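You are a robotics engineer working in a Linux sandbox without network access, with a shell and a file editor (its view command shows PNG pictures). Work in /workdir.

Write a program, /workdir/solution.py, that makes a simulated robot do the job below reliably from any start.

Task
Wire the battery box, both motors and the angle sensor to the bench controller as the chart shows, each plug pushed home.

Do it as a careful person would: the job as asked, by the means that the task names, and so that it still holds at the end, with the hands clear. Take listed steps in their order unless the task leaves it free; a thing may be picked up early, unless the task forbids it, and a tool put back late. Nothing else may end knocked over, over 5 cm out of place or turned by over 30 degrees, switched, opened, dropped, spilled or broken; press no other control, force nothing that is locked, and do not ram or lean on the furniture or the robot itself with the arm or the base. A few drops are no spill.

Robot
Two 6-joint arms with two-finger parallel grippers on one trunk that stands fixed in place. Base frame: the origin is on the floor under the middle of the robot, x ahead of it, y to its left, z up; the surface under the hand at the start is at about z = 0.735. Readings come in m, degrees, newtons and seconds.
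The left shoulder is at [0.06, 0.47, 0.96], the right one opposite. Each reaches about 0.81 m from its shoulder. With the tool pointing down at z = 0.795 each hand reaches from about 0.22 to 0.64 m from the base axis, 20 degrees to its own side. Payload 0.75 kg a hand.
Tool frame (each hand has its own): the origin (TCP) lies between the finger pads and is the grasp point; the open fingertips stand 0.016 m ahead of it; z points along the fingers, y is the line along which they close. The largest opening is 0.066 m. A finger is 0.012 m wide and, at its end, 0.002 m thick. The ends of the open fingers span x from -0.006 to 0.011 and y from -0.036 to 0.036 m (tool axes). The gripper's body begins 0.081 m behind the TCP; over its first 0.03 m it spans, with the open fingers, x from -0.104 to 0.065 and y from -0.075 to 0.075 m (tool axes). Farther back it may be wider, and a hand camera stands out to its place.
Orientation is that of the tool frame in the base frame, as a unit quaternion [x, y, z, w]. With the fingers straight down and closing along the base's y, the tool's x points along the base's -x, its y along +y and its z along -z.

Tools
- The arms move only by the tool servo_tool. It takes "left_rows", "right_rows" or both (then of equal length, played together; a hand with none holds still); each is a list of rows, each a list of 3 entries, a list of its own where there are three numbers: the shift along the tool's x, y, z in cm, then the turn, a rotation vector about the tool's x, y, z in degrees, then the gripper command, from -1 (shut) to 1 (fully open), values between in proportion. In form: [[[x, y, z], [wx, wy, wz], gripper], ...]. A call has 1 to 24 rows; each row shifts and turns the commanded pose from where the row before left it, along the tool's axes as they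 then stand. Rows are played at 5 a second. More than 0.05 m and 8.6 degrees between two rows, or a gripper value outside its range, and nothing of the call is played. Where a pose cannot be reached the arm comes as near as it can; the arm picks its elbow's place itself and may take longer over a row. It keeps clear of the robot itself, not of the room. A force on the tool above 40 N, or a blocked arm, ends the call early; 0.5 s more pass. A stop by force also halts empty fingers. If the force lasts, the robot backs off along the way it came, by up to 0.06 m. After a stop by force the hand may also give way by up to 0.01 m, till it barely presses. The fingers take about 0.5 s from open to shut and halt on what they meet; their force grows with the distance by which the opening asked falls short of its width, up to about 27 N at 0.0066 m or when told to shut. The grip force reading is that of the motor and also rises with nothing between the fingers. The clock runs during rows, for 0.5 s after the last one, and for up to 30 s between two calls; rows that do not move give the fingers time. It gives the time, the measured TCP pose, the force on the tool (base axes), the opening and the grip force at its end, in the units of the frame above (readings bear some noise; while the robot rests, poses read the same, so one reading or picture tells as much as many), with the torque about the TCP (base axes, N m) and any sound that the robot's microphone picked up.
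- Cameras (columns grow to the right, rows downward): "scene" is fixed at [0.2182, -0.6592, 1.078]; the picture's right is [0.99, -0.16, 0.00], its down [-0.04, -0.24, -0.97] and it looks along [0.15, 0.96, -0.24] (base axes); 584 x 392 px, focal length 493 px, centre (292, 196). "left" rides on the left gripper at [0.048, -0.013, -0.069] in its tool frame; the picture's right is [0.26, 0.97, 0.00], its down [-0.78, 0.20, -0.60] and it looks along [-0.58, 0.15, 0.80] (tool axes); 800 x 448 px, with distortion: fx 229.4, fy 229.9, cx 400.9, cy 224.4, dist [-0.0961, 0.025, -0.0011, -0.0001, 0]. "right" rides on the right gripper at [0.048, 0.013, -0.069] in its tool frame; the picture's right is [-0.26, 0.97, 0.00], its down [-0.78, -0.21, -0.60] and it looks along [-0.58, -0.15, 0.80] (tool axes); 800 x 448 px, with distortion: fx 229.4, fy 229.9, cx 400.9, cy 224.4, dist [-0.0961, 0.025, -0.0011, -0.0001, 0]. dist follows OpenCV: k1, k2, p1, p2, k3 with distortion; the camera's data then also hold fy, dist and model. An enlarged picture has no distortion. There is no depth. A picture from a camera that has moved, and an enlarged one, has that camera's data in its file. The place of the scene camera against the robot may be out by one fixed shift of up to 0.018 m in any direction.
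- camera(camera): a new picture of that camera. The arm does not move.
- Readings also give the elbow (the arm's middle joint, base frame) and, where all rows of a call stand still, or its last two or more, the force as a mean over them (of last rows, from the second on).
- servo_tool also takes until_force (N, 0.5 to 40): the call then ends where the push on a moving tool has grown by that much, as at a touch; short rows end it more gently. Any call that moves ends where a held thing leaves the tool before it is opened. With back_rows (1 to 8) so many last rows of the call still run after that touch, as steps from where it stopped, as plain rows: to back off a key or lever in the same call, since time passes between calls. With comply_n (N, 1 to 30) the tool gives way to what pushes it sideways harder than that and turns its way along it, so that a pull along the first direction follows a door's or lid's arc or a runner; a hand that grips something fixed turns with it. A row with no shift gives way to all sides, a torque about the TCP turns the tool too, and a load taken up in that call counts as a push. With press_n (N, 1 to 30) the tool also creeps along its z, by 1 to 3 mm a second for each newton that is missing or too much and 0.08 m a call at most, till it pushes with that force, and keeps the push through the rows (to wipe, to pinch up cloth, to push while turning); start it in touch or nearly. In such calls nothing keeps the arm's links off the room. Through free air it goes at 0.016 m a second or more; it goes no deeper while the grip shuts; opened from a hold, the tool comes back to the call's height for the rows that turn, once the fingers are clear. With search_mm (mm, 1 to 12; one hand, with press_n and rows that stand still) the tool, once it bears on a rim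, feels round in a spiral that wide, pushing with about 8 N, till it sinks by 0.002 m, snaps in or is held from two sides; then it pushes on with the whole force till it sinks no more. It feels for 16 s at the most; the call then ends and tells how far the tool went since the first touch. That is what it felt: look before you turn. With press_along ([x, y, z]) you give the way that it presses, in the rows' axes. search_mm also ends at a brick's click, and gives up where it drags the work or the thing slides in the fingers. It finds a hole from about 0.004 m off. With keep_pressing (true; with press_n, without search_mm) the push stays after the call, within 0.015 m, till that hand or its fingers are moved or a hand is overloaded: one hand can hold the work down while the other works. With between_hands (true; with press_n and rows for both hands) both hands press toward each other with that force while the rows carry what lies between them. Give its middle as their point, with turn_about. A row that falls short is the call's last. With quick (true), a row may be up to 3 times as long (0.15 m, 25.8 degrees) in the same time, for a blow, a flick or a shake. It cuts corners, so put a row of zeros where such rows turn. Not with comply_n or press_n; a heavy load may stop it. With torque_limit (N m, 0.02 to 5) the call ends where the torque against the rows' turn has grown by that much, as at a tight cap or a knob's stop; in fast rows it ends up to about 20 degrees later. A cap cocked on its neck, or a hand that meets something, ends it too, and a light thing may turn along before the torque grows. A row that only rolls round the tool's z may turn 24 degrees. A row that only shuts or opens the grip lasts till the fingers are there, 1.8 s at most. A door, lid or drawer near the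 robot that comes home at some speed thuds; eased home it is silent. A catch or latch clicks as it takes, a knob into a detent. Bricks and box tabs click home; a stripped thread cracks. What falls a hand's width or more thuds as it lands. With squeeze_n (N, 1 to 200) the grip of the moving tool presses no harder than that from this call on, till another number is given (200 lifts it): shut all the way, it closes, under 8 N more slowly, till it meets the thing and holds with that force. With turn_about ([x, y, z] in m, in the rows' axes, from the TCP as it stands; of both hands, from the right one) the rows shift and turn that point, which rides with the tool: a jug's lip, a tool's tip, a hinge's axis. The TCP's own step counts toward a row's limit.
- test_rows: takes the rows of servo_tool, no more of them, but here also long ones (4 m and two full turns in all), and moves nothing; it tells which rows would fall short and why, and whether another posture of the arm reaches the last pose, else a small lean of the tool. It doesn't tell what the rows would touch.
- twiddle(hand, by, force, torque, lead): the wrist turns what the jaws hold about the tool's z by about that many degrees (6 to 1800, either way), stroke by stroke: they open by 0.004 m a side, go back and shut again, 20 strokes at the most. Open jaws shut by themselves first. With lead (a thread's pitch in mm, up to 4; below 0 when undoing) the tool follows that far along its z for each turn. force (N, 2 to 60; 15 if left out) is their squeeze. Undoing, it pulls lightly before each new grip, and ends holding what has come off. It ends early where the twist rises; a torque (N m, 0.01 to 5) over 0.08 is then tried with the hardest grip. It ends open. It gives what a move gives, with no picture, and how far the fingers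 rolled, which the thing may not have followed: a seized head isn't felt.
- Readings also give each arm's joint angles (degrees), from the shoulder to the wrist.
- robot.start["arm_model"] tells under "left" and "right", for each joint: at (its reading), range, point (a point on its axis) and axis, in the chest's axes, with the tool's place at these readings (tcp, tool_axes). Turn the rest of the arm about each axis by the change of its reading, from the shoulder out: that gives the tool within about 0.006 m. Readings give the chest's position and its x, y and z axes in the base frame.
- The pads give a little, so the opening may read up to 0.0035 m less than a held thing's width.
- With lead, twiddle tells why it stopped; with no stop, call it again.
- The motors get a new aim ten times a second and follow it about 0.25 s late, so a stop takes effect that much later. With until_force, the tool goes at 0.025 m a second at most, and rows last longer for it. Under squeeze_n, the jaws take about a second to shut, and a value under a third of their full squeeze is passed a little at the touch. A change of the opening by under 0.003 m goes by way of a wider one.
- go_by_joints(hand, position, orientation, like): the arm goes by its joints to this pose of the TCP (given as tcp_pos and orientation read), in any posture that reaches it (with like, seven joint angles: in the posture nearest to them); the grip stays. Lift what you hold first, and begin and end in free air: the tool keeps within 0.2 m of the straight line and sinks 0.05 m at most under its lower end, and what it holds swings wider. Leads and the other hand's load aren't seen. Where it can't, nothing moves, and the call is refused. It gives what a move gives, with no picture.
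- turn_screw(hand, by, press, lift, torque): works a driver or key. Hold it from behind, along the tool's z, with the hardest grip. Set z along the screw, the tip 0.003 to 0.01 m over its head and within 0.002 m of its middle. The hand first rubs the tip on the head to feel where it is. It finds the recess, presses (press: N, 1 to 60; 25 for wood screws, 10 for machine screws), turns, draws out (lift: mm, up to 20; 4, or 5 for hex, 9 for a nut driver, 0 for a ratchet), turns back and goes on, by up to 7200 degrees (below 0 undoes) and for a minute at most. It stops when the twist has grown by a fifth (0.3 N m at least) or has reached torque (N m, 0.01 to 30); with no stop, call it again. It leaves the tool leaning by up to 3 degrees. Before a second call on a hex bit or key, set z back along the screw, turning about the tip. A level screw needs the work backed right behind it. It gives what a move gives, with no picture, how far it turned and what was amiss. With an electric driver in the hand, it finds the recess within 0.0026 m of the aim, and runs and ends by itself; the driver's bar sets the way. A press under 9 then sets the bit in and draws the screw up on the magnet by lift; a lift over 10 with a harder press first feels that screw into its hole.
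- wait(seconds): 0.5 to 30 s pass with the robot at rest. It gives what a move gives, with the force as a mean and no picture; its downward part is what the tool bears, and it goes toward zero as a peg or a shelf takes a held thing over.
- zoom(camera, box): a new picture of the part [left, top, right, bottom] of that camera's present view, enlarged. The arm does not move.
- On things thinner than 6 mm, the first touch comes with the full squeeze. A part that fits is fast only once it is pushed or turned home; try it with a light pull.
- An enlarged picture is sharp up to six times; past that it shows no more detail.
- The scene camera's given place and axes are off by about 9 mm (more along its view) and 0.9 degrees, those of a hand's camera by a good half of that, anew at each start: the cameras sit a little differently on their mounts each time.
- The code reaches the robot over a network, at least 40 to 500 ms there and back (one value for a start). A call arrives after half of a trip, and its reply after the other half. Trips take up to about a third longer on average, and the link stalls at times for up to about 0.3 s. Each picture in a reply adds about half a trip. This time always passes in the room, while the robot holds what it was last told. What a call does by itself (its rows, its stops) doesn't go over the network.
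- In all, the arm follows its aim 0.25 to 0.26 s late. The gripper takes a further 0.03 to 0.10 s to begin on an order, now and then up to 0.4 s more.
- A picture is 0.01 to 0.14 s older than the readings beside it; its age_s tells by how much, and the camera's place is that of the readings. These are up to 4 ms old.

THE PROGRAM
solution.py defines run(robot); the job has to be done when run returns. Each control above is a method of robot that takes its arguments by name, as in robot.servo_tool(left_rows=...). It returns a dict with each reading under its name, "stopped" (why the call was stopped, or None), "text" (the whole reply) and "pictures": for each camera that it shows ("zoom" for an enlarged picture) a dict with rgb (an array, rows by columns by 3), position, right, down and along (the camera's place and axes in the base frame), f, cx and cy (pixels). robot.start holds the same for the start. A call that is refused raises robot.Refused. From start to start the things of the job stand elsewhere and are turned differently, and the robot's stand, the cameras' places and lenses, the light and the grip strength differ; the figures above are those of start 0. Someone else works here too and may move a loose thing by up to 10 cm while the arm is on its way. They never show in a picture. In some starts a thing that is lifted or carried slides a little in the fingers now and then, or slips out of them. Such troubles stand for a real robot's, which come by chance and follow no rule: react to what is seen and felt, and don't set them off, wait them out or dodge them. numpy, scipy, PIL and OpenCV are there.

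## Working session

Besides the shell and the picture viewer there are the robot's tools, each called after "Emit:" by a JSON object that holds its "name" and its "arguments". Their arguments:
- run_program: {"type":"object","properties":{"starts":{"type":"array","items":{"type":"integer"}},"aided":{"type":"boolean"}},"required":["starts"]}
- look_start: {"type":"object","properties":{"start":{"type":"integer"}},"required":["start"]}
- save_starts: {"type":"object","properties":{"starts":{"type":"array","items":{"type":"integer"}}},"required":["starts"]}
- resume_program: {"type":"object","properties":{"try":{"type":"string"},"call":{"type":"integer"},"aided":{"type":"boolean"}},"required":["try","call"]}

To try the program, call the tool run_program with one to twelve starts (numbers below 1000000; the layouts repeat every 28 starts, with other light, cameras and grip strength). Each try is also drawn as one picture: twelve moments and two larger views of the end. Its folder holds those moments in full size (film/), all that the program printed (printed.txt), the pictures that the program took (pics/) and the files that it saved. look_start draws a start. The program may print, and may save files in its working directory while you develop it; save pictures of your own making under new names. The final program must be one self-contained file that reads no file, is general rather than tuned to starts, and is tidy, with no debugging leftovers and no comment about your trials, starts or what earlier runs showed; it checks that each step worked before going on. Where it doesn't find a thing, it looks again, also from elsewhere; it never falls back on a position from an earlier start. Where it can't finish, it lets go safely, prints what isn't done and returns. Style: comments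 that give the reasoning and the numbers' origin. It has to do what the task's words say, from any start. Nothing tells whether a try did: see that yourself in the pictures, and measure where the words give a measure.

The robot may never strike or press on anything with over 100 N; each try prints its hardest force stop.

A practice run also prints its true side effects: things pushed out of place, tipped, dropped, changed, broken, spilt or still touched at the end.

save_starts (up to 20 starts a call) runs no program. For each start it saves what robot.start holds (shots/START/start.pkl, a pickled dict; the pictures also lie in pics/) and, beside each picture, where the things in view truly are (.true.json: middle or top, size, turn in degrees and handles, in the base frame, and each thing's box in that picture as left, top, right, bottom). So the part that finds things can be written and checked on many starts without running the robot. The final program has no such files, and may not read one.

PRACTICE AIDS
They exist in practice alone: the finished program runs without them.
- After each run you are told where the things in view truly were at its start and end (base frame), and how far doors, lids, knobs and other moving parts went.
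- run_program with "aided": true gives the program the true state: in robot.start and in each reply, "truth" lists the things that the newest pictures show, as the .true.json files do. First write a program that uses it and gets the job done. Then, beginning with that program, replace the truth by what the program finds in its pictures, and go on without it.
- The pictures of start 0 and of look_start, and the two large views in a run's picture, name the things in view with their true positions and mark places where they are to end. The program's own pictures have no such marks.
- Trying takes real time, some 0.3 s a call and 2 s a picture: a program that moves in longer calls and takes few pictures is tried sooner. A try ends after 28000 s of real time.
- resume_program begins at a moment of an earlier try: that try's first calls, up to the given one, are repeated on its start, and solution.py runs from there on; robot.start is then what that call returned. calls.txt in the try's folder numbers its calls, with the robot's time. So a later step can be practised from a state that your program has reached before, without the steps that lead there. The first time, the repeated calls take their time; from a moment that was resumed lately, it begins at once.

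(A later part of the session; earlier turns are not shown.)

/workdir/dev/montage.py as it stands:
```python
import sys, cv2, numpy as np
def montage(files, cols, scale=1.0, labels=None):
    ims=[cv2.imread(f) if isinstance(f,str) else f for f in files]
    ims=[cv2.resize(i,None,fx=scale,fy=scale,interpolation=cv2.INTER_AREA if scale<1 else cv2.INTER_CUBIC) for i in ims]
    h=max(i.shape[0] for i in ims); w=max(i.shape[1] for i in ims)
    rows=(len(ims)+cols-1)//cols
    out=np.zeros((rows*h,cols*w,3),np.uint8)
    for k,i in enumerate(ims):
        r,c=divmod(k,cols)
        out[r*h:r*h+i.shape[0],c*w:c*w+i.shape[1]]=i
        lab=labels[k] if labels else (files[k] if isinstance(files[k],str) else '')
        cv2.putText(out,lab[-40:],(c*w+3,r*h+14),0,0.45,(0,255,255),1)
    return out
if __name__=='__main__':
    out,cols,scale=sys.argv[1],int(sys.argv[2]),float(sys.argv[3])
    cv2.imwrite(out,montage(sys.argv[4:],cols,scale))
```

Emit:
{"name": "run_program", "arguments": {"starts": [0], "aided": true}}

```text
start 0: the program ran to its end; ended at 45 s after 37 calls; force stops 0; side effects: none; picture: runs/004_start0/film.png
truly, at the start (base frame, m): red lead middle [0.343, 0.463, 0.738]; red plug middle [0.456, 0.483, 0.742], turned -107.0 degrees; red plug middle [0.425, 0.384, 0.742], turned -107.0 degrees; yellow lead middle [0.251, 0.174, 0.738]; yellow plug middle [0.362, 0.208, 0.742], turned -99.0 degrees; yellow plug middle [0.345, 0.106, 0.742], turned -99.0 degrees; blue lead middle [0.328, 0.069, 0.742]; blue plug middle [0.44, 0.021, 0.742], turned -82.0 degrees; blue plug middle [0.425, 0.124, 0.742], turned -82.0 degrees; green lead middle [0.239, -0.086, 0.738]; green plug middle [0.355, -0.089, 0.742], turned -65.0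 degrees; green plug middle [0.311, 0.005, 0.742], turned -65.0 degrees; wiring chart middle [0.733, 0.064, 0.868], turned -89.0 degrees; fork post middle [0.354, 0.605, 0.8], turned -90.0 degrees
truly, at the end (base frame, m): red lead middle [0.343, 0.463, 0.738]; red plug middle [0.456, 0.483, 0.742], turned -107.0 degrees; red plug middle [0.425, 0.384, 0.742], turned -107.0 degrees; yellow lead middle [0.251, 0.174, 0.738]; yellow plug middle [0.362, 0.208, 0.742], turned -99.0 degrees; yellow plug middle [0.345, 0.106, 0.742], turned -99.0 degrees; blue lead middle [0.328, 0.069, 0.742]; blue plug middle [0.44, 0.021, 0.742], turned -82.0 degrees; blue plug middle [0.425, 0.124, 0.742], turned -82.0 degrees; green lead middle [0.239, -0.086, 0.738]; green plug middle [0.355, -0.089, 0.742], turned -65.0 degrees; green plug middle [0.311, 0.005, 0.742], turned -65.0 degrees; wiring chart middle [0.733, 0.064, 0.868], turned -89.0 degrees; fork post middle [0.354, 0.605, 0.8], turned -90.0 degrees
md [0.37  0.213 0.79 ] err [-0.8 -2.1  2.4] rot [-0.1146  0.2292 -0.2292] F [-1.5  0.8  0.7] None [] wall 0.4 t 28.5
left cmd [0.37  0.214 0.79 ] err [-0.2 -3.1  2.5] rot [-0.1146  0.1146 -0.2292] F [ 0.2 -1.9  0.2] None [] wall 0.7 t 29.5
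left cmd [0.37  0.213 0.79 ] err [-0.1 -1.7  2.4] rot [-0.1146  0.1146 -0.1146] F [-1.1 -0.5  0.8] None [] wall 0.5 t 30.7
left cmd [0.37  0.212 0.79 ] err [ 0.  -0.7  2.4] rot [-0.1146  0.1146 -0.1146] F [-2.6  0.8  1.5] None [] wall 0.6 t 31.8
left cmd [0.37  0.211 0.79 ] err [0.  0.3 2.3] rot [-0.1146  0.1146 -0.1146] F [-2.4  1.9  0.6] None [] wall 0.5 t 32.9
left cmd [0.37 0.21 0.79] err [-0.1  1.5  1.3] rot [ 0.      0.2292 -0.1146] F [-4.4  4.2  1.2] None [] wall 0.6 t 34.0
left cmd [0.37  0.209 0.79 ] err [-0.1  2.4  1.3] rot [ 0.      0.2292 -0.1146] F [-4.   3.7  0.5] None [] wall 1.0 t 35.2
left cmd [0.37  0.208 0.79 ] err [0.4 2.8 1.3] rot [ 0.      0.2292 -0.1146] F [-3.9  4.2  1.4] None [] wall 0.6 t 36.3
left cmd [0.37  0.208 0.791] err [0.5 2.6 0.3] rot [ 0.      0.2292 -0.1146] F [-2.1  3.6  0.3] None [] wall 0.5 t 37.4
left cmd [0.37  0.208 0.792] err [ 0.3  2.7 -0.6] rot [ 0.1146  0.3438 -0.1146] F [-1.7  2.7 -0.3] None [] wall 0.5 t 38.5
left cmd [0.37  0.208 0.793] err [-0.1  3.  -1.5] rot [ 0.2292  0.4584 -0.1146] F [-2.8  3.4  0. ] None [] wall 0.5 t 39.5
left cmd [0.37  0.208 0.794] err [-0.2  2.9 -2.1] rot [ 0.2292  0.4584 -0.1146] F [-1.2  1.4 -1.2] None [] wall 1.0 t 40.6
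left cmd [0.37  0.208 0.795] err [-0.1  2.7 -3. ] rot [ 0.2292  0.4584 -0.1146] F [-1.2  1.  -1.1] None [] wall 0.5 t 41.7
left cmd [0.37  0.208 0.796] err [-0.5  3.  -3.8] rot [ 0.3438  0.573  -0.1146] F [-1.3  1.1 -1.8] None [] wall 0.5 t 42.8
time_s: 44.6
left_tcp_pos: [0.3694, 0.2108, 0.7925]
left_orientation: [0.001, 1.0, 0.003, -0.005]
left_wrist_force: [-0.6, 1.2, -1.6]
left_mean force: [-0.73, 1.01, -1.41]
left_wrist_torque: [-0.02, -0.03, -0.06]
left_width: 0.0661
left_finger_force: 0.1
left_joint angles: [39.8, 27.1, 0.0, 106.7, 0.2, 46.8, 39.5]
left_elbow: [0.2045, 0.3508, 1.1978]
right_tcp_pos: [0.3283, -0.25, 0.961]
right_orientation: [0.001, 1.0, 0.004, -0.002]
right_wrist_force: [0.5, 1.3, -1.0]
right_mean force: [0.75, 0.81, -0.48]
right_wrist_torque: [-0.02, -0.02, 0.01]
right_width: 0.0659
right_finger_force: 0.1
right_joint angles: [39.1, 0.8, 0.0, 108.4, 0.5, 70.8, 39.0]
right_elbow: [0.1073, -0.4314, 1.26]
chest position: [-0.0, -0.0, 0.9599]
chest axes: [[1.0, 0.0, 0.0], [0.0, 1.0, 0.0], [0.0, 0.0, 1.0]]
```

```bash
cd /workdir; ls runs/004_start0 runs/004_start0/pics; cut -c1-260 runs/004_start0/printed.txt | head -110 | grep -v "^left_\|^right_\|^chest"; head -20 runs/004_start0/calls.txt | cut -c1-200
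```

```text
runs/004_start0:
calls.txt
film
film.png
pics
printed.txt
solution.py

runs/004_start0/pics:
000_left.json
000_left.png
000_right.json
000_right.png
000_scene.json
000_scene.png
011_left.json
011_left.png
012_zoom.json
012_zoom.png
014_zoom.json
014_zoom.png
017_zoom.json
017_zoom.png
019_zoom.json
019_zoom.png
021_zoom.json
021_zoom.png
/workdir/runs/004_start0 ['Refused', 'start']
[{'name': 'red lead', 'centre': [0.343, 0.463, 0.738], 'corners': [[0.297, 0.424, 0.737], [0.405, 0.39, 0.742], [0.435, 0.49, 0.742], [0.309, 0.515, 0.737]], 'top_z': 0.742}, {'name': 'red plug', 'centre': [0.456, 0.483, 0.742], 'size': [0.016, 0.014, 0.048], 
right cmd [ 0.33 -0.25  0.96] err [-1.2  2.   0.6] rot [0.2292 0.3438 0.    ] F [3.5 3.7 0.4] None [] wall 0.9 t 2.5
time_s: 2.5
right joints allow a turn about the tool's z of: [130.0, -210.0]
dict_keys(['stopped', 'text', 'time_s', 'left_tcp_pos', 'left_orientation', 'left_wrist_force', 'left_wrist_torque', 'left_width', 'left_finger_force', 'left_joint angles', 'left_elbow', 'right_tcp_pos', 'right_orientation', 'right_wrist_force', 'right_wrist_t
right cmd [ 0.33 -0.25  0.96] err [-1.3  2.   0.5] rot [0.2292 0.3438 0.    ] F [3.3 4.4 0.7] None [] wall 0.5 t 3.5
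right cmd [ 0.33 -0.25  0.96] err [-1.3  1.9  0.5] rot [0.2292 0.3438 0.    ] F [3.2 3.7 0.7] None [] wall 0.5 t 4.6
right cmd [ 0.33 -0.25  0.96] err [-1.4  1.8  0.5] rot [0.2292 0.3438 0.    ] F [ 3.4  3.9 -0.3] None [] wall 0.5 t 5.7
left cmd [0.44 0.2  0.9 ] err [-5.4  0.1  0.5] rot [ 0.4584  0.5729 -0.1146] F [-5.6  4.   0.7] None [] wall 1.5 t 8.2
left cmd [0.44 0.2  0.9 ] err [-4.3 -0.7 -0.2] rot [ 0.2292  0.3438 -0.1146] F [-4.   1.  -0.1] None [] wall 0.5 t 9.3
left cmd [0.44 0.2  0.9 ] err [-4.1 -0.7 -0.1] rot [ 0.2292  0.3438 -0.1146] F [-4.4  2.2 -0.6] None [] wall 0.5 t 10.4
left cmd [0.47 0.27 0.8 ] err [ 3.2 -4.8  6.6] rot [-0.3438 -0.3438  0.    ] F [ 0.6 -1.5  2.4] None [] wall 0.8 t 12.3
taken
[{'name': 'red lead', 'centre': [0.343, 0.463, 0.738], 'corners': [[0.297, 0.424, 0.737], [0.405, 0.39, 0.742], [0.435, 0.49, 0.742], [0.309, 0.515, 0.737]], 'top_z': 0.742}, {'name': 'red plug', 'centre': [0.456, 0.483, 0.742], 'size': [0.016, 0.014, 0.048], 
2.41 times; it has an f, cx and cy of its own
{'position': array([0.4245, 0.2533, 0.8768]), 'right': array([-0.254 ,  0.9672, -0.0088]), 'down': array([0.7733, 0.2085, 0.5988]), 'along': array([ 0.581 ,  0.1453, -0.8009]), 'f': 553.7, 'cx': 402.3, 'cy': 260.2, 'age_s': 0.049, 'rgb': (448, 800, 3)}
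left cmd [0.47 0.17 0.8 ] err [-0.6  0.2  2.9] rot [ 0.      0.4584 -0.3438] F [-5.8  4.2  2. ] None [] wall 0.8 t 15.1
{'position': array([0.4224, 0.1578, 0.8738]), 'right': array([-0.2509,  0.968 ,  0.0027]), 'down': array([0.7814, 0.2009, 0.5907]), 'along': array([ 0.5713,  0.1503, -0.8068]), 'f': 542.2, 'cx': 402.2, 'cy': 260.0, 'age_s': 0.021, 'rgb': (448, 800, 3)}
left cmd [0.47 0.35 0.8 ] err [ 0.2 -0.9 -6.2] rot [-0.1146  1.0313  0.    ] F [ 6.3 -1.  -2.7] None [] wall 1.0 t 17.8
left cmd [0.43  0.384 0.79 ] err [ 0.7 -4.1 -3.8] rot [-0.2292  0.9167 -0.1146] F [ 3.9 -1.5 -3.2] None [] wall 0.7 t 19.6
left cmd [0.37  0.208 0.79 ] err [-1.6  3.2  2.4] rot [ 0.      0.2292 -0.3438] F [-4.   3.4  1.8] None [] wall 1.1 t 22.5
left cmd [0.37  0.209 0.79 ] err [-1.2  2.   2.4] rot [ 0.      0.2292 -0.2292] F [-4.2  3.1  1. ] None [] wall 0.6 t 24.1
left cmd [0.37 0.21 0.79] err [-1.1  0.8  2.5] rot [ 0.      0.2292 -0.2292] F [-3.   3.2  1.3] None [] wall 0.5 t 25.2
left cmd [0.37  0.211 0.79 ] err [-1.  -0.1  2.4] rot [-0.1146  0.2292 -0.2292] F [-1.9  1.6  0.4] None [] wall 0.4 t 26.3
left cmd [0.37  0.212 0.79 ] err [-0.9 -1.1  2.4] rot [-0.1146  0.2292 -0.2292] F [-2.7 -0.1  0.4] None [] wall 0.5 t 27.4
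left cmd [0.37  0.213 0.79 ] err [-0.8 -2.1  2.4] rot [-0.1146  0.2292 -0.2292] F [-1.5  0.8  0.7] None [] wall 0.4 t 28.5
left cmd [0.37  0.214 0.79 ] err [-0.2 -3.1  2.5] rot [-0.1146  0.1146 -0.2292] F [ 0.2 -1.9  0.2] None [] wall 0.7 t 29.5
left cmd [0.37  0.213 0.79 ] err [-0.1 -1.7  2.4] rot [-0.1146  0.1146 -0.1146] F [-1.1 -0.5  0.8] None [] wall 0.5 t 30.7
left cmd [0.37  0.212 0.79 ] err [ 0.  -0.7  2.4] rot [-0.1146  0.1146 -0.1146] F [-2.6  0.8  1.5] None [] wall 0.6 t 31.8
left cmd [0.37  0.211 0.79 ] err [0.  0.3 2.3] rot [-0.1146  0.1146 -0.1146] F [-2.4  1.9  0.6] None [] wall 0.5 t 32.9
left cmd [0.37 0.21 0.79] err [-0.1  1.5  1.3] rot [ 0.      0.2292 -0.1146] F [-4.4  4.2  1.2] None [] wall 0.6 t 34.0
left cmd [0.37  0.209 0.79 ] err [-0.1  2.4  1.3] rot [ 0.      0.2292 -0.1146] F [-4.   3.7  0.5] None [] wall 1.0 t 35.2
left cmd [0.37  0.208 0.79 ] err [0.4 2.8 1.3] rot [ 0.      0.2292 -0.1146] F [-3.9  4.2  1.4] None [] wall 0.6 t 36.3
left cmd [0.37  0.208 0.791] err [0.5 2.6 0.3] rot [ 0.      0.2292 -0.1146] F [-2.1  3.6  0.3] None [] wall 0.5 t 37.4
left cmd [0.37  0.208 0.792] err [ 0.3  2.7 -0.6] rot [ 0.1146  0.3438 -0.1146] F [-1.7  2.7 -0.3] None [] wall 0.5 t 38.5
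left cmd [0.37  0.208 0.793] err [-0.1  3.  -1.5] rot [ 0.2292  0.4584 -0.1146] F [-2.8  3.4  0. ] None [] wall 0.5 t 39.5
left cmd [0.37  0.208 0.794] err [-0.2  2.9 -2.1] rot [ 0.2292  0.4584 -0.1146] F [-1.2  1.4 -1.2] None [] wall 1.0 t 40.6
left cmd [0.37  0.208 0.795] err [-0.1  2.7 -3. ] rot [ 0.2292  0.4584 -0.1146] F [-1.2  1.  -1.1] None [] wall 0.5 t 41.7
left cmd [0.37  0.208 0.796] err [-0.5  3.  -3.8] rot [ 0.3438  0.573  -0.1146] F [-1.3  1.1 -1.8] None [] wall 0.5 t 42.8
time_s: 44.6
1 2.5 s servo_tool
2 3.5 s servo_tool
3 4.6 s servo_tool
4 5.7 s servo_tool
5 8.2 s servo_tool
6 9.3 s servo_tool
7 10.4 s servo_tool
8 12.3 s servo_tool
9 12.7 s camera
10 13.2 s zoom
11 15.1 s servo_tool
12 15.5 s zoom
13 17.8 s servo_tool
14 18.1 s zoom
15 19.6 s servo_tool
16 20.0 s zoom
17 22.5 s servo_tool
18 22.9 s zoom
19 24.1 s servo_tool
20 25.2 s servo_tool
```

```bash
cd /workdir; python3 dev/montage.py view/m.png 2 1.0 runs/004_start0/pics/0[12]*.png; cat runs/004_start0/pics/011_left.json; echo;  cat runs/004_start0/pics/012_zoom.json; ls runs/004_start0/film
```

```text
{"position": [0.4245, 0.2532, 0.8769], "right": [-0.254, 0.9672, -0.0091], "down": [0.7731, 0.2086, 0.599], "along": [0.5813, 0.1452, -0.8007], "f": 229.4, "cx": 400.9, "cy": 224.4, "fy": 229.9, "dist": [-0.0961, 0.025, -0.0011, -0.0001, 0], "model": "radial", "age_s": 0.018}
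{"position": [0.4245, 0.2533, 0.8768], "right": [-0.254, 0.9672, -0.0088], "down": [0.7733, 0.2085, 0.5988], "along": [0.581, 0.1453, -0.8009], "f": 553.7, "cx": 402.3, "cy": 260.2, "age_s": 0.049}00_0s.png
01_6s.png
02_12s.png
03_12s.png
04_18s.png
05_23s.png
06_28s.png
07_34s.png
08_40s.png
09_40s.png
10_45s.png
11_45s.png
```

View /workdir/view/m.png

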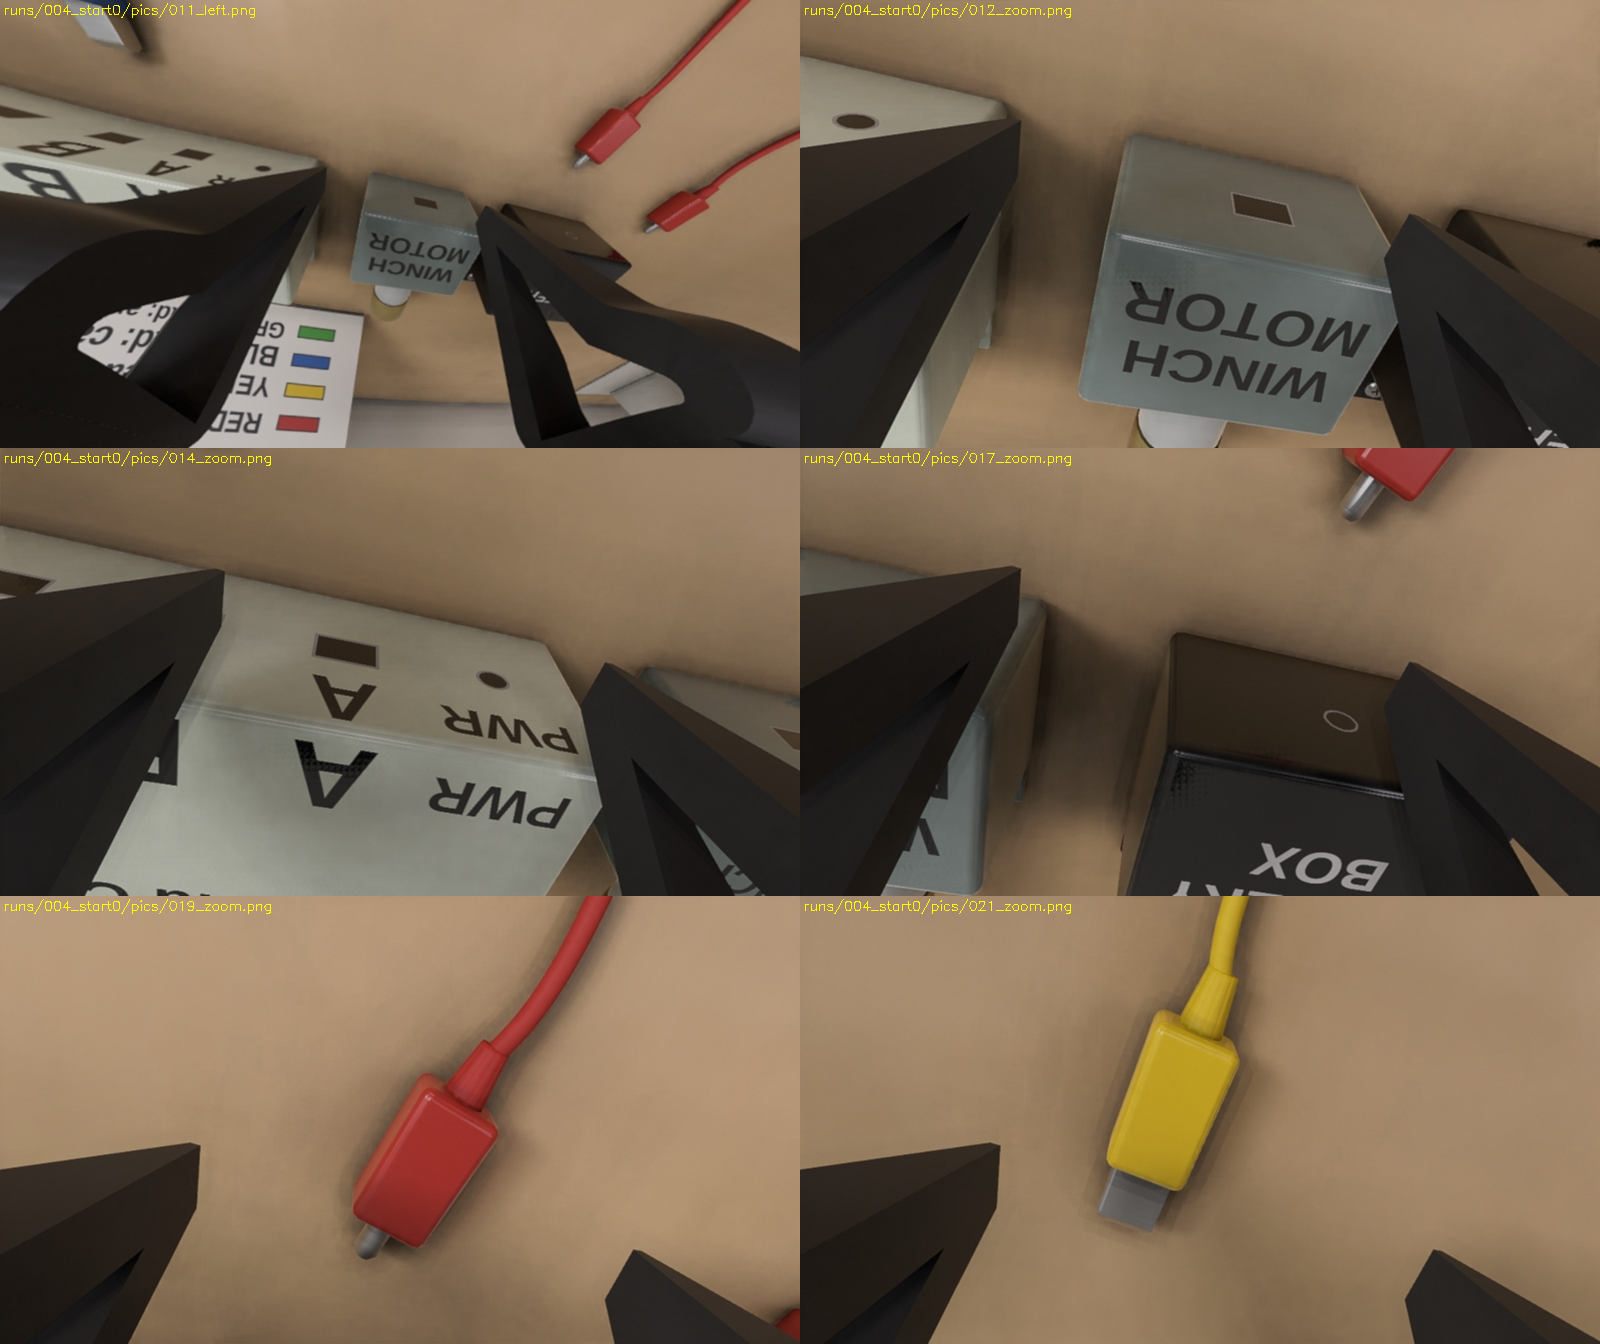

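```bash
cd /workdir; cat > dev/kin.py <<'EOF'
import numpy as np, pickle, time
from scipy.spatial.transform import Rotation as Rot
np.set_printoptions(precision=4, suppress=True, linewidth=200)
def pose(R=None, p=(0, 0, 0)):
    T = np.eye(4)
    if R is not None: T[:3, :3] = R
    T[:3, 3] = p
    return T
def inv(T): return pose(T[:3, :3].T, -T[:3, :3].T @ T[:3, 3])
def rot(v): return Rot.from_rotvec(v).as_matrix()
def rotvec(R): return Rot.from_matrix(R).as_rotvec()
def rx(d): return rot([np.radians(d), 0, 0])
def ry(d): return rot([0, np.radians(d), 0])
def rz(d): return rot([0, 0, np.radians(d)])
def gap(A, B): return np.r_[B[:3, 3] - A[:3, 3], rotvec(B[:3, :3] @ A[:3, :3].T)]
DOWN = np.diag([-1.0, 1.0, -1.0])
def tool(p, yaw=0, tilt=0): return pose(rz(yaw) @ ry(-tilt) @ DOWN, p)
class Kin:
    def __init__(s, start, side):
        m = start['arm_model'][side]
        C = pose(np.array(start['chest axes']).T, start['chest position'])
        s.keep = [i for i, (lo, hi) in enumerate(m['range']) if hi > lo]
        s.q0 = np.radians(np.array(m['at'])[s.keep]); s.lim = np.radians(np.array(m['range'])[s.keep])
        s.pts = np.array(m['point'])[s.keep] @ C[:3, :3].T + C[:3, 3]
        a = np.array(m['axis'])[s.keep] @ C[:3, :3].T; s.ax = a / np.linalg.norm(a, axis=1)[:, None]
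        s.T0 = C @ pose(Rot.from_matrix(np.array(m['tool_axes']).T).as_matrix(), m['tcp'])
    def fk(s, q):
        T = np.eye(4); A = []; P = []
        for a, p, d in zip(s.ax, s.pts, q - s.q0):
            A.append(T[:3, :3] @ a); P.append(T[:3, :3] @ p + T[:3, 3])
            R = rot(a * d); T = T @ pose(R, p - R @ p)
        T = T @ s.T0; A = np.array(A)
        return T, np.vstack([np.cross(A, T[:3, 3] - np.array(P)).T, A.T])
    def ik(s, T, q):
        q = q.copy()
        for _ in range(60):
            Tq, J = s.fk(q); e = gap(Tq, T)
            if np.abs(e).max() < 1e-6: break
            d = np.linalg.solve(J.T @ J + 1e-6 * np.eye(6), J.T @ e)
            q = np.clip(q + d / max(1, np.abs(d).max() / 0.3), s.lim[:, 0], s.lim[:, 1])
        return q, np.abs(e).max() < 1e-4
class Arm:
    def __init__(s, robot, side):
        s.robot, s.side = robot, side; s.kin = Kin(robot.start, side); s.log = []
        s.read(robot.start); s.cmd = s.T.copy(); s.grip = 1.0
    def read(s, r):
        s.r = r
        s.T = pose(Rot.from_quat(r[s.side+'_orientation']).as_matrix(), r[s.side+'_tcp_pos'])
        s.F = np.array(r[s.side+'_wrist_force']); s.M = np.array(r[s.side+'_wrist_torque'])
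        s.qr = np.radians(np.array(r[s.side+'_joint angles'])[s.kin.keep]); s.q = s.kin.ik(s.T, s.qr)[0]
        s.width = r[s.side+'_width']
    def rows(s, T, step=0.03):
        d = T[:3, 3] - s.cmd[:3, 3]; w = rotvec(s.cmd[:3, :3].T @ T[:3, :3])
        n = int(max(1, np.ceil(np.linalg.norm(d)/step), np.ceil(np.degrees(np.linalg.norm(w))/8)))
        rows = []; Rk = s.cmd[:3, :3]
        for k in range(n):
            rows.append([(Rk.T @ d/n*100).tolist(), (np.degrees(w)/n).tolist(), s.grip]); Rk = Rk @ rot(w/n)
        s.cmd = T.copy()
        return rows
    def move(s, T, step=0.03, still=0, quiet=False, **kw):
        rows = []
        for Tk in (T if isinstance(T, list) else [T]): rows += s.rows(Tk, step)
        rows += [[[0,0,0],[0,0,0],s.grip]]*still
        for k in range(0, len(rows), 24):
            r = s.robot.servo_tool(**{s.side+'_rows': rows[k:k+24]}, **kw)
        s.read(r); qc = s.kin.ik(s.cmd, s.q)[0]
        s.log.append(dict(qc=qc, q=s.q, qr=s.qr, cmd=s.cmd, T=s.T, F=s.F, M=s.M, t=r['time_s']))
        e = gap(s.cmd, s.T)
        if not quiet: print(s.side, 'cmd', s.cmd[:3, 3], 'err', np.round(e[:3]*1000, 1), 'dq', np.round(np.degrees(qc - s.q), 2), 'F', s.F, 'w', s.width, r['stopped'], 't', r['time_s'])
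        return r
EOF
cat > solution.py <<'EOF'
import sys; sys.path.insert(0,'/workdir/dev')
from kin import *
def run(robot):
    L = Arm(robot,'left'); R = Arm(robot,'right')
    pics=[]
    def shot(a, box=None):
        r = robot.zoom(camera=a.side, box=box) if box else robot.camera(camera=a.side)
        pics.append(dict(list(r['pictures'].values())[0], T=a.T, side=a.side, q=a.q, width=a.width))
    rng=np.random.default_rng(0)
    for a,sg in ((L,1),(R,-1)):
        a.move(tool([0.30,0.3*sg,0.95]))
    for a,sg in ((L,1),(R,-1)):
        ys = (0.36,0.27,0.17,0.08) if sg>0 else (-0.14,-0.05,0.03)
        for y in ys:
            a.move(tool([0.47,y,0.80],0,20), still=2)
            shot(a); shot(a,[270,100,530,246])
            a.move(tool([0.45,y,0.85],0,25), still=2)
            shot(a,[220,20,580,222])
        a.move(tool([0.46,0.1*sg,0.80],0,30), still=2)
        for g in (1,0.3,-0.5,-1):
            a.grip=g; a.move(a.cmd, still=4); shot(a)
        a.grip=1
        q=a.kin.ik(a.cmd,a.q)[0]; qc=q.copy()
        for k in range(60):
            if k%4==0: d=rng.choice([-1,1],6)*rng.uniform(0.1,0.5,6)*np.array([0.7,0.7,1,1.5,1.5,1.5]); d=np.where(np.abs(qc-q)>np.radians(1.2),-np.sign(qc-q)*np.abs(d),d)
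            qc=qc+np.radians(d)
            a.move(a.kin.fk(qc)[0], still=1)
        a.move(tool([0.30,0.3*sg,0.95]))
    pickle.dump(dict(L=L.log,R=R.log,pics=pics,start=robot.start),open('log.pkl','wb'))
EOF
```

```text
(no output)
```

Emit:
{"name": "run_program", "arguments": {"starts": [0]}}

```text
start 0: the program ran to its end; ended at 232 s after 177 calls; force stops 0; side effects: none; picture: runs/005_start0/film.png
truly, at the start (base frame, m): red lead middle [0.343, 0.463, 0.738]; red plug middle [0.456, 0.483, 0.742], turned -107.0 degrees; red plug middle [0.425, 0.384, 0.742], turned -107.0 degrees; yellow lead middle [0.251, 0.174, 0.738]; yellow plug middle [0.362, 0.208, 0.742], turned -99.0 degrees; yellow plug middle [0.345, 0.106, 0.742], turned -99.0 degrees; blue lead middle [0.328, 0.069, 0.742]; blue plug middle [0.44, 0.021, 0.742], turned -82.0 degrees; blue plug middle [0.425, 0.124, 0.742], turned -82.0 degrees; green lead middle [0.239, -0.086, 0.738]; green plug middle [0.355, -0.089, 0.742], turned -65.0 degrees; green plug middle [0.311, 0.005, 0.742], turned -65.0 degrees; wiring chart middle [0.733, 0.064, 0.868], turned -89.0 degrees; fork post middle [0.354, 0.605, 0.8], turned -90.0 degrees
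truly, at the end (base frame, m): red lead middle [0.343, 0.463, 0.738]; red plug middle [0.456, 0.483, 0.742], turned -107.0 degrees; red plug middle [0.425, 0.384, 0.742], turned -107.0 degrees; yellow lead middle [0.251, 0.174, 0.738]; yellow plug middle [0.362, 0.208, 0.742], turned -99.0 degrees; yellow plug middle [0.345, 0.106, 0.742], turned -99.0 degrees; blue lead middle [0.328, 0.069, 0.742]; blue plug middle [0.44, 0.021, 0.742], turned -82.0 degrees; blue plug middle [0.425, 0.124, 0.742], turned -82.0 degrees; green lead middle [0.239, -0.086, 0.738]; green plug middle [0.355, -0.089, 0.742], turned -65.0 degrees; green plug middle [0.311, 0.005, 0.742], turned -65.0 degrees; fork post middle [0.354, 0.605, 0.8], turned -90.0 degrees; throwing ball middle [0.354, 0.677, 0.769], turned 90.0 degrees; boom extension middle [0.267, 0.687, 0.744], turned -92.0 degrees

right cmd [ 0.451  -0.1013  0.7873] err [-2.7  1.4  2. ] dq [-0.34  0.56 -0.82  0.71  0.61 -1.33] F [ 0.9  2.1 -0.8] w 0.0657 None t 208.1
right cmd [ 0.4552 -0.0978  0.7918] err [-4.9 -1.2 -2.2] dq [-0.4   0.38 -1.38  1.16  0.7  -1.74] F [ 1.2  1.  -1.1] w 0.0657 None t 209.3
right cmd [ 0.4594 -0.0944  0.7964] err [-6.8 -4.  -6.4] dq [-0.26  0.15 -1.59  0.34  0.52 -0.95] F [-2.5 -1.2 -2.1] w 0.0657 None t 210.6
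right cmd [ 0.4636 -0.091   0.8011] err [-7.1 -4.2 -7.8] dq [-0.23  0.   -1.52  0.09  0.46 -0.56] F [-2.3 -0.9 -3. ] w 0.0657 None t 212.2
right cmd [ 0.4678 -0.0878  0.806 ] err [ -7.5  -5.5 -10.5] dq [-0.19 -0.18 -1.71  0.29  0.53 -0.71] F [-1.1  0.1 -3.6] w 0.0657 None t 213.4
right cmd [ 0.4648 -0.0869  0.8075] err [-5.2 -6.7 -9.6] dq [ 0.07 -0.16 -1.6   0.3   0.55 -0.78] F [-0.3  0.5 -3.2] w 0.0657 None t 214.8
right cmd [ 0.4618 -0.086   0.8091] err [-2.8 -6.4 -9.1] dq [ 0.27 -0.29 -1.28  0.26  0.67 -0.66] F [ 1.7  0.7 -3.9] w 0.0657 None t 216.1
right cmd [ 0.4588 -0.0851  0.8107] err [-1.8 -6.4 -8.4] dq [ 0.33 -0.27 -1.2   0.36  0.7  -0.29] F [ 1.1  2.2 -2.8] w 0.0657 None t 217.4
right cmd [ 0.4557 -0.0842  0.8122] err [-0.7 -4.8 -6.5] dq [ 0.27 -0.15 -1.21  0.94  1.08 -0.87] F [ 5.   5.3 -3.3] w 0.0657 None t 218.7
right cmd [ 0.4551 -0.0853  0.8101] err [-1.1 -6.2 -4.5] dq [ 0.29  0.22 -1.47  0.93  0.84 -1.41] F [ 1.5  1.8 -1.3] w 0.0657 None t 219.9
right cmd [ 0.4545 -0.0864  0.8081] err [-0.4 -5.6 -2. ] dq [ 0.39  0.54 -1.57  0.76  1.15 -1.27] F [ 1.8  2.5 -2.2] w 0.0657 None t 221.2
right cmd [ 0.4539 -0.0875  0.8061] err [-1.9 -6.  -0.1] dq [ 0.28  0.9  -1.78  0.53  0.86 -1.04] F [-0.8 -1.6 -0.9] w 0.0657 None t 222.5
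right cmd [ 0.4533 -0.0887  0.8042] err [-1.7 -5.4  2.2] dq [ 0.21  1.09 -1.66  0.54  0.56 -1.15] F [-1.5 -3.6  0.8] w 0.0657 None t 223.8
right cmd [ 0.4529 -0.0922  0.8039] err [-2.  -2.3  2.1] dq [ 0.03  0.94 -1.46  0.61  0.96 -1.04] F [-0.2 -0.6 -0.5] w 0.0657 None t 225.0
right cmd [ 0.4525 -0.0958  0.8036] err [-2.5 -1.4  1.9] dq [-0.1   0.76 -1.08  0.36  0.49 -0.62] F [-0.4 -0.3 -0.3] w 0.0657 None t 226.4
right cmd [ 0.4521 -0.0993  0.8033] err [-2.9  1.2  1.2] dq [-0.31  0.58 -1.01  0.75  0.91 -0.82] F [ 1.7  2.6 -0.7] w 0.0657 None t 227.7
right cmd [ 0.4516 -0.1028  0.803 ] err [-4.7 -0.9 -2. ] dq [-0.33  0.42 -1.32  0.63  0.8  -0.85] F [ 2.9  2.7 -2.6] w 0.0657 None t 229.0
right cmd [ 0.3  -0.3   0.95] err [-2.5 -1.5  0.1] dq [ 0.12  1.1  -1.14 -0.25  0.91  0.1 ] F [ 3.1  3.6 -0.2] w 0.0657 None t 231.9
```

```bash
cd /workdir; python3 -c "import matplotlib" 2>&1; cat > dev/plot.py <<'EOF'
import cv2, numpy as np
COL=[(200,0,0),(0,0,220),(0,150,0),(0,140,200),(160,0,160),(0,0,0)]
def plot(series, w=520, h=260, title='', lines=True):
    im=np.full((h,w,3),255,np.uint8)
    xs=np.concatenate([np.asarray(s[0],float) for s in series]); ys=np.concatenate([np.asarray(s[1],float) for s in series])
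    x0,x1,y0,y1=xs.min(),xs.max()+1e-9,ys.min(),ys.max()+1e-9
    P=lambda x,y:(int(45+(x-x0)/(x1-x0)*(w-55)),int(h-18-(y-y0)/(y1-y0)*(h-36)))
    for y in np.linspace(y0,y1,5): cv2.line(im,P(x0,y),P(x1,y),(225,225,225)); cv2.putText(im,'%.3g'%y,(0,P(x0,y)[1]+4),0,0.38,(0,0,0))
    for x in np.linspace(x0,x1,5): cv2.putText(im,'%.3g'%x,(P(x,y0)[0]-18,h-4),0,0.38,(0,0,0))
    for k,(X,Y) in enumerate(series):
        pts=[P(x,y) for x,y in zip(X,Y)]
        for p in pts: cv2.circle(im,p,2,COL[k%6],-1)
        if lines: cv2.polylines(im,[np.array(pts)],False,COL[k%6])
    cv2.putText(im,title,(50,12),0,0.45,(0,0,0)); return im
EOF
python3 - <<'EOF'
import sys; sys.path.insert(0,'dev')
from plot import *; from montage import montage; import pickle
d=pickle.load(open('runs/005_start0/log.pkl','rb'))
ims=[]
for s in 'LR':
    lg=d[s][-62:-1]
    qc=np.degrees([l['qc'] for l in lg]); q=np.degrees([l['q'] for l in lg]); qr=np.degrees([l['qr'] for l in lg])
    print(np.round((q-qr).mean(0),2),np.round((q-qr).std(0),2))
    for j in range(6): ims.append(plot([(np.arange(len(q)),qc[:,j]),(np.arange(len(q)),q[:,j]),(np.arange(len(q)),qr[:,j])],title=f'{s} j{j}'))
cv2.imwrite('view/m.png',montage(ims,3))
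EOF
```

```text
Traceback (most recent call last):
  File "<string>", line 1, in <module>
    import matplotlib
ModuleNotFoundError: No module named 'matplotlib'
[-0.   -0.02  0.01 -0.   -0.    0.  ] [0.04 0.04 0.06 0.1  0.08 0.11]
[ 0.   -0.02  0.02 -0.03 -0.01  0.02] [0.03 0.04 0.07 0.09 0.09 0.11]
```

View /workdir/view/m.png

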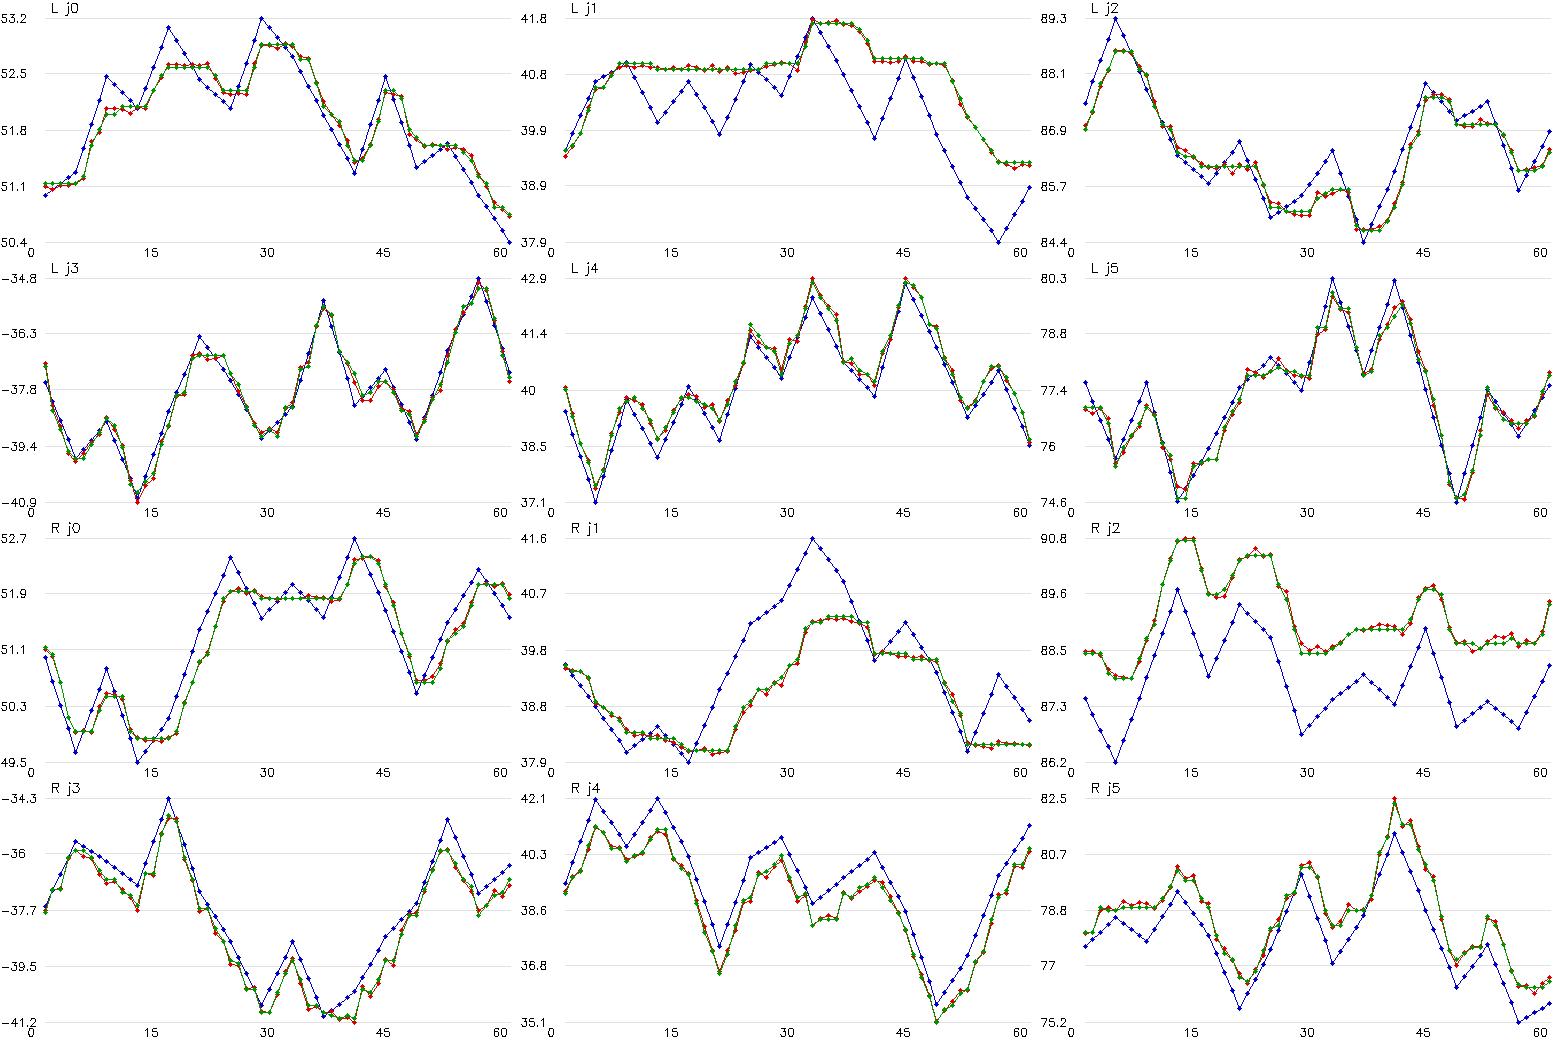

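```bash
cd /workdir; python3 - <<'EOF'
import sys; sys.path.insert(0,'dev')
from montage import montage; import pickle, cv2
d=pickle.load(open('runs/005_start0/log.pkl','rb'))
P=d['pics']
for i,p in enumerate(P): print(i,p['side'],p['T'][:3,3].round(3),p['f'],p['width'],end=' | ')
idx=[2,5,8,11,18,21,14,27]
cv2.imwrite('view/m.png',montage([P[i]['rgb'][:,:,::-1].copy() for i in idx],2,labels=[str(i) for i in idx]))
EOF
```

```text
0 left [0.466 0.356 0.8  ] 229.4 0.0661 | 1 left [0.466 0.356 0.8  ] 668.6 0.0661 | 2 left [0.452 0.36  0.846] 464.4 0.0661 | 3 left [0.466 0.271 0.8  ] 229.4 0.0661 | 4 left [0.466 0.271 0.8  ] 668.6 0.0661 | 5 left [0.45  0.272 0.845] 464.4 0.0661 | 6 left [0.468 0.172 0.802] 229.4 0.0661 | 7 left [0.468 0.172 0.802] 668.6 0.0661 | 8 left [0.452 0.17  0.844] 464.4 0.0661 | 9 left [0.471 0.082 0.802] 229.4 0.0661 | 10 left [0.471 0.082 0.802] 668.6 0.0661 | 11 left [0.452 0.082 0.841] 464.4 0.0661 | 12 left [0.461 0.097 0.804] 229.4 0.0661 | 13 left [0.46  0.097 0.803] 229.4 0.0429 | 14 left [0.461 0.097 0.803] 229.4 0.0163 | 15 left [0.46  0.098 0.803] 229.4 0.0 | 16 right [ 0.47  -0.143  0.802] 229.4 0.0659 | 17 right [ 0.47  -0.143  0.802] 668.6 0.0659 | 18 right [ 0.451 -0.14   0.844] 464.4 0.0659 | 19 right [ 0.471 -0.052  0.802] 229.4 0.0659 | 20 right [ 0.471 -0.052  0.802] 668.6 0.0659 | 21 right [ 0.45  -0.052  0.84 ] 464.4 0.0659 | 22 right [0.474 0.031 0.829] 229.4 0.0659 | 23 right [0.474 0.031 0.829] 668.6 0.0659 | 24 right [0.449 0.027 0.84 ] 464.4 0.0659 | 25 right [ 0.456 -0.101  0.795] 229.4 0.0659 | 26 right [ 0.456 -0.102  0.795] 229.4 0.043 | 27 right [ 0.456 -0.102  0.796] 229.4 0.0161 | 28 right [ 0.456 -0.103  0.796] 229.4 0.0001 | 
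```

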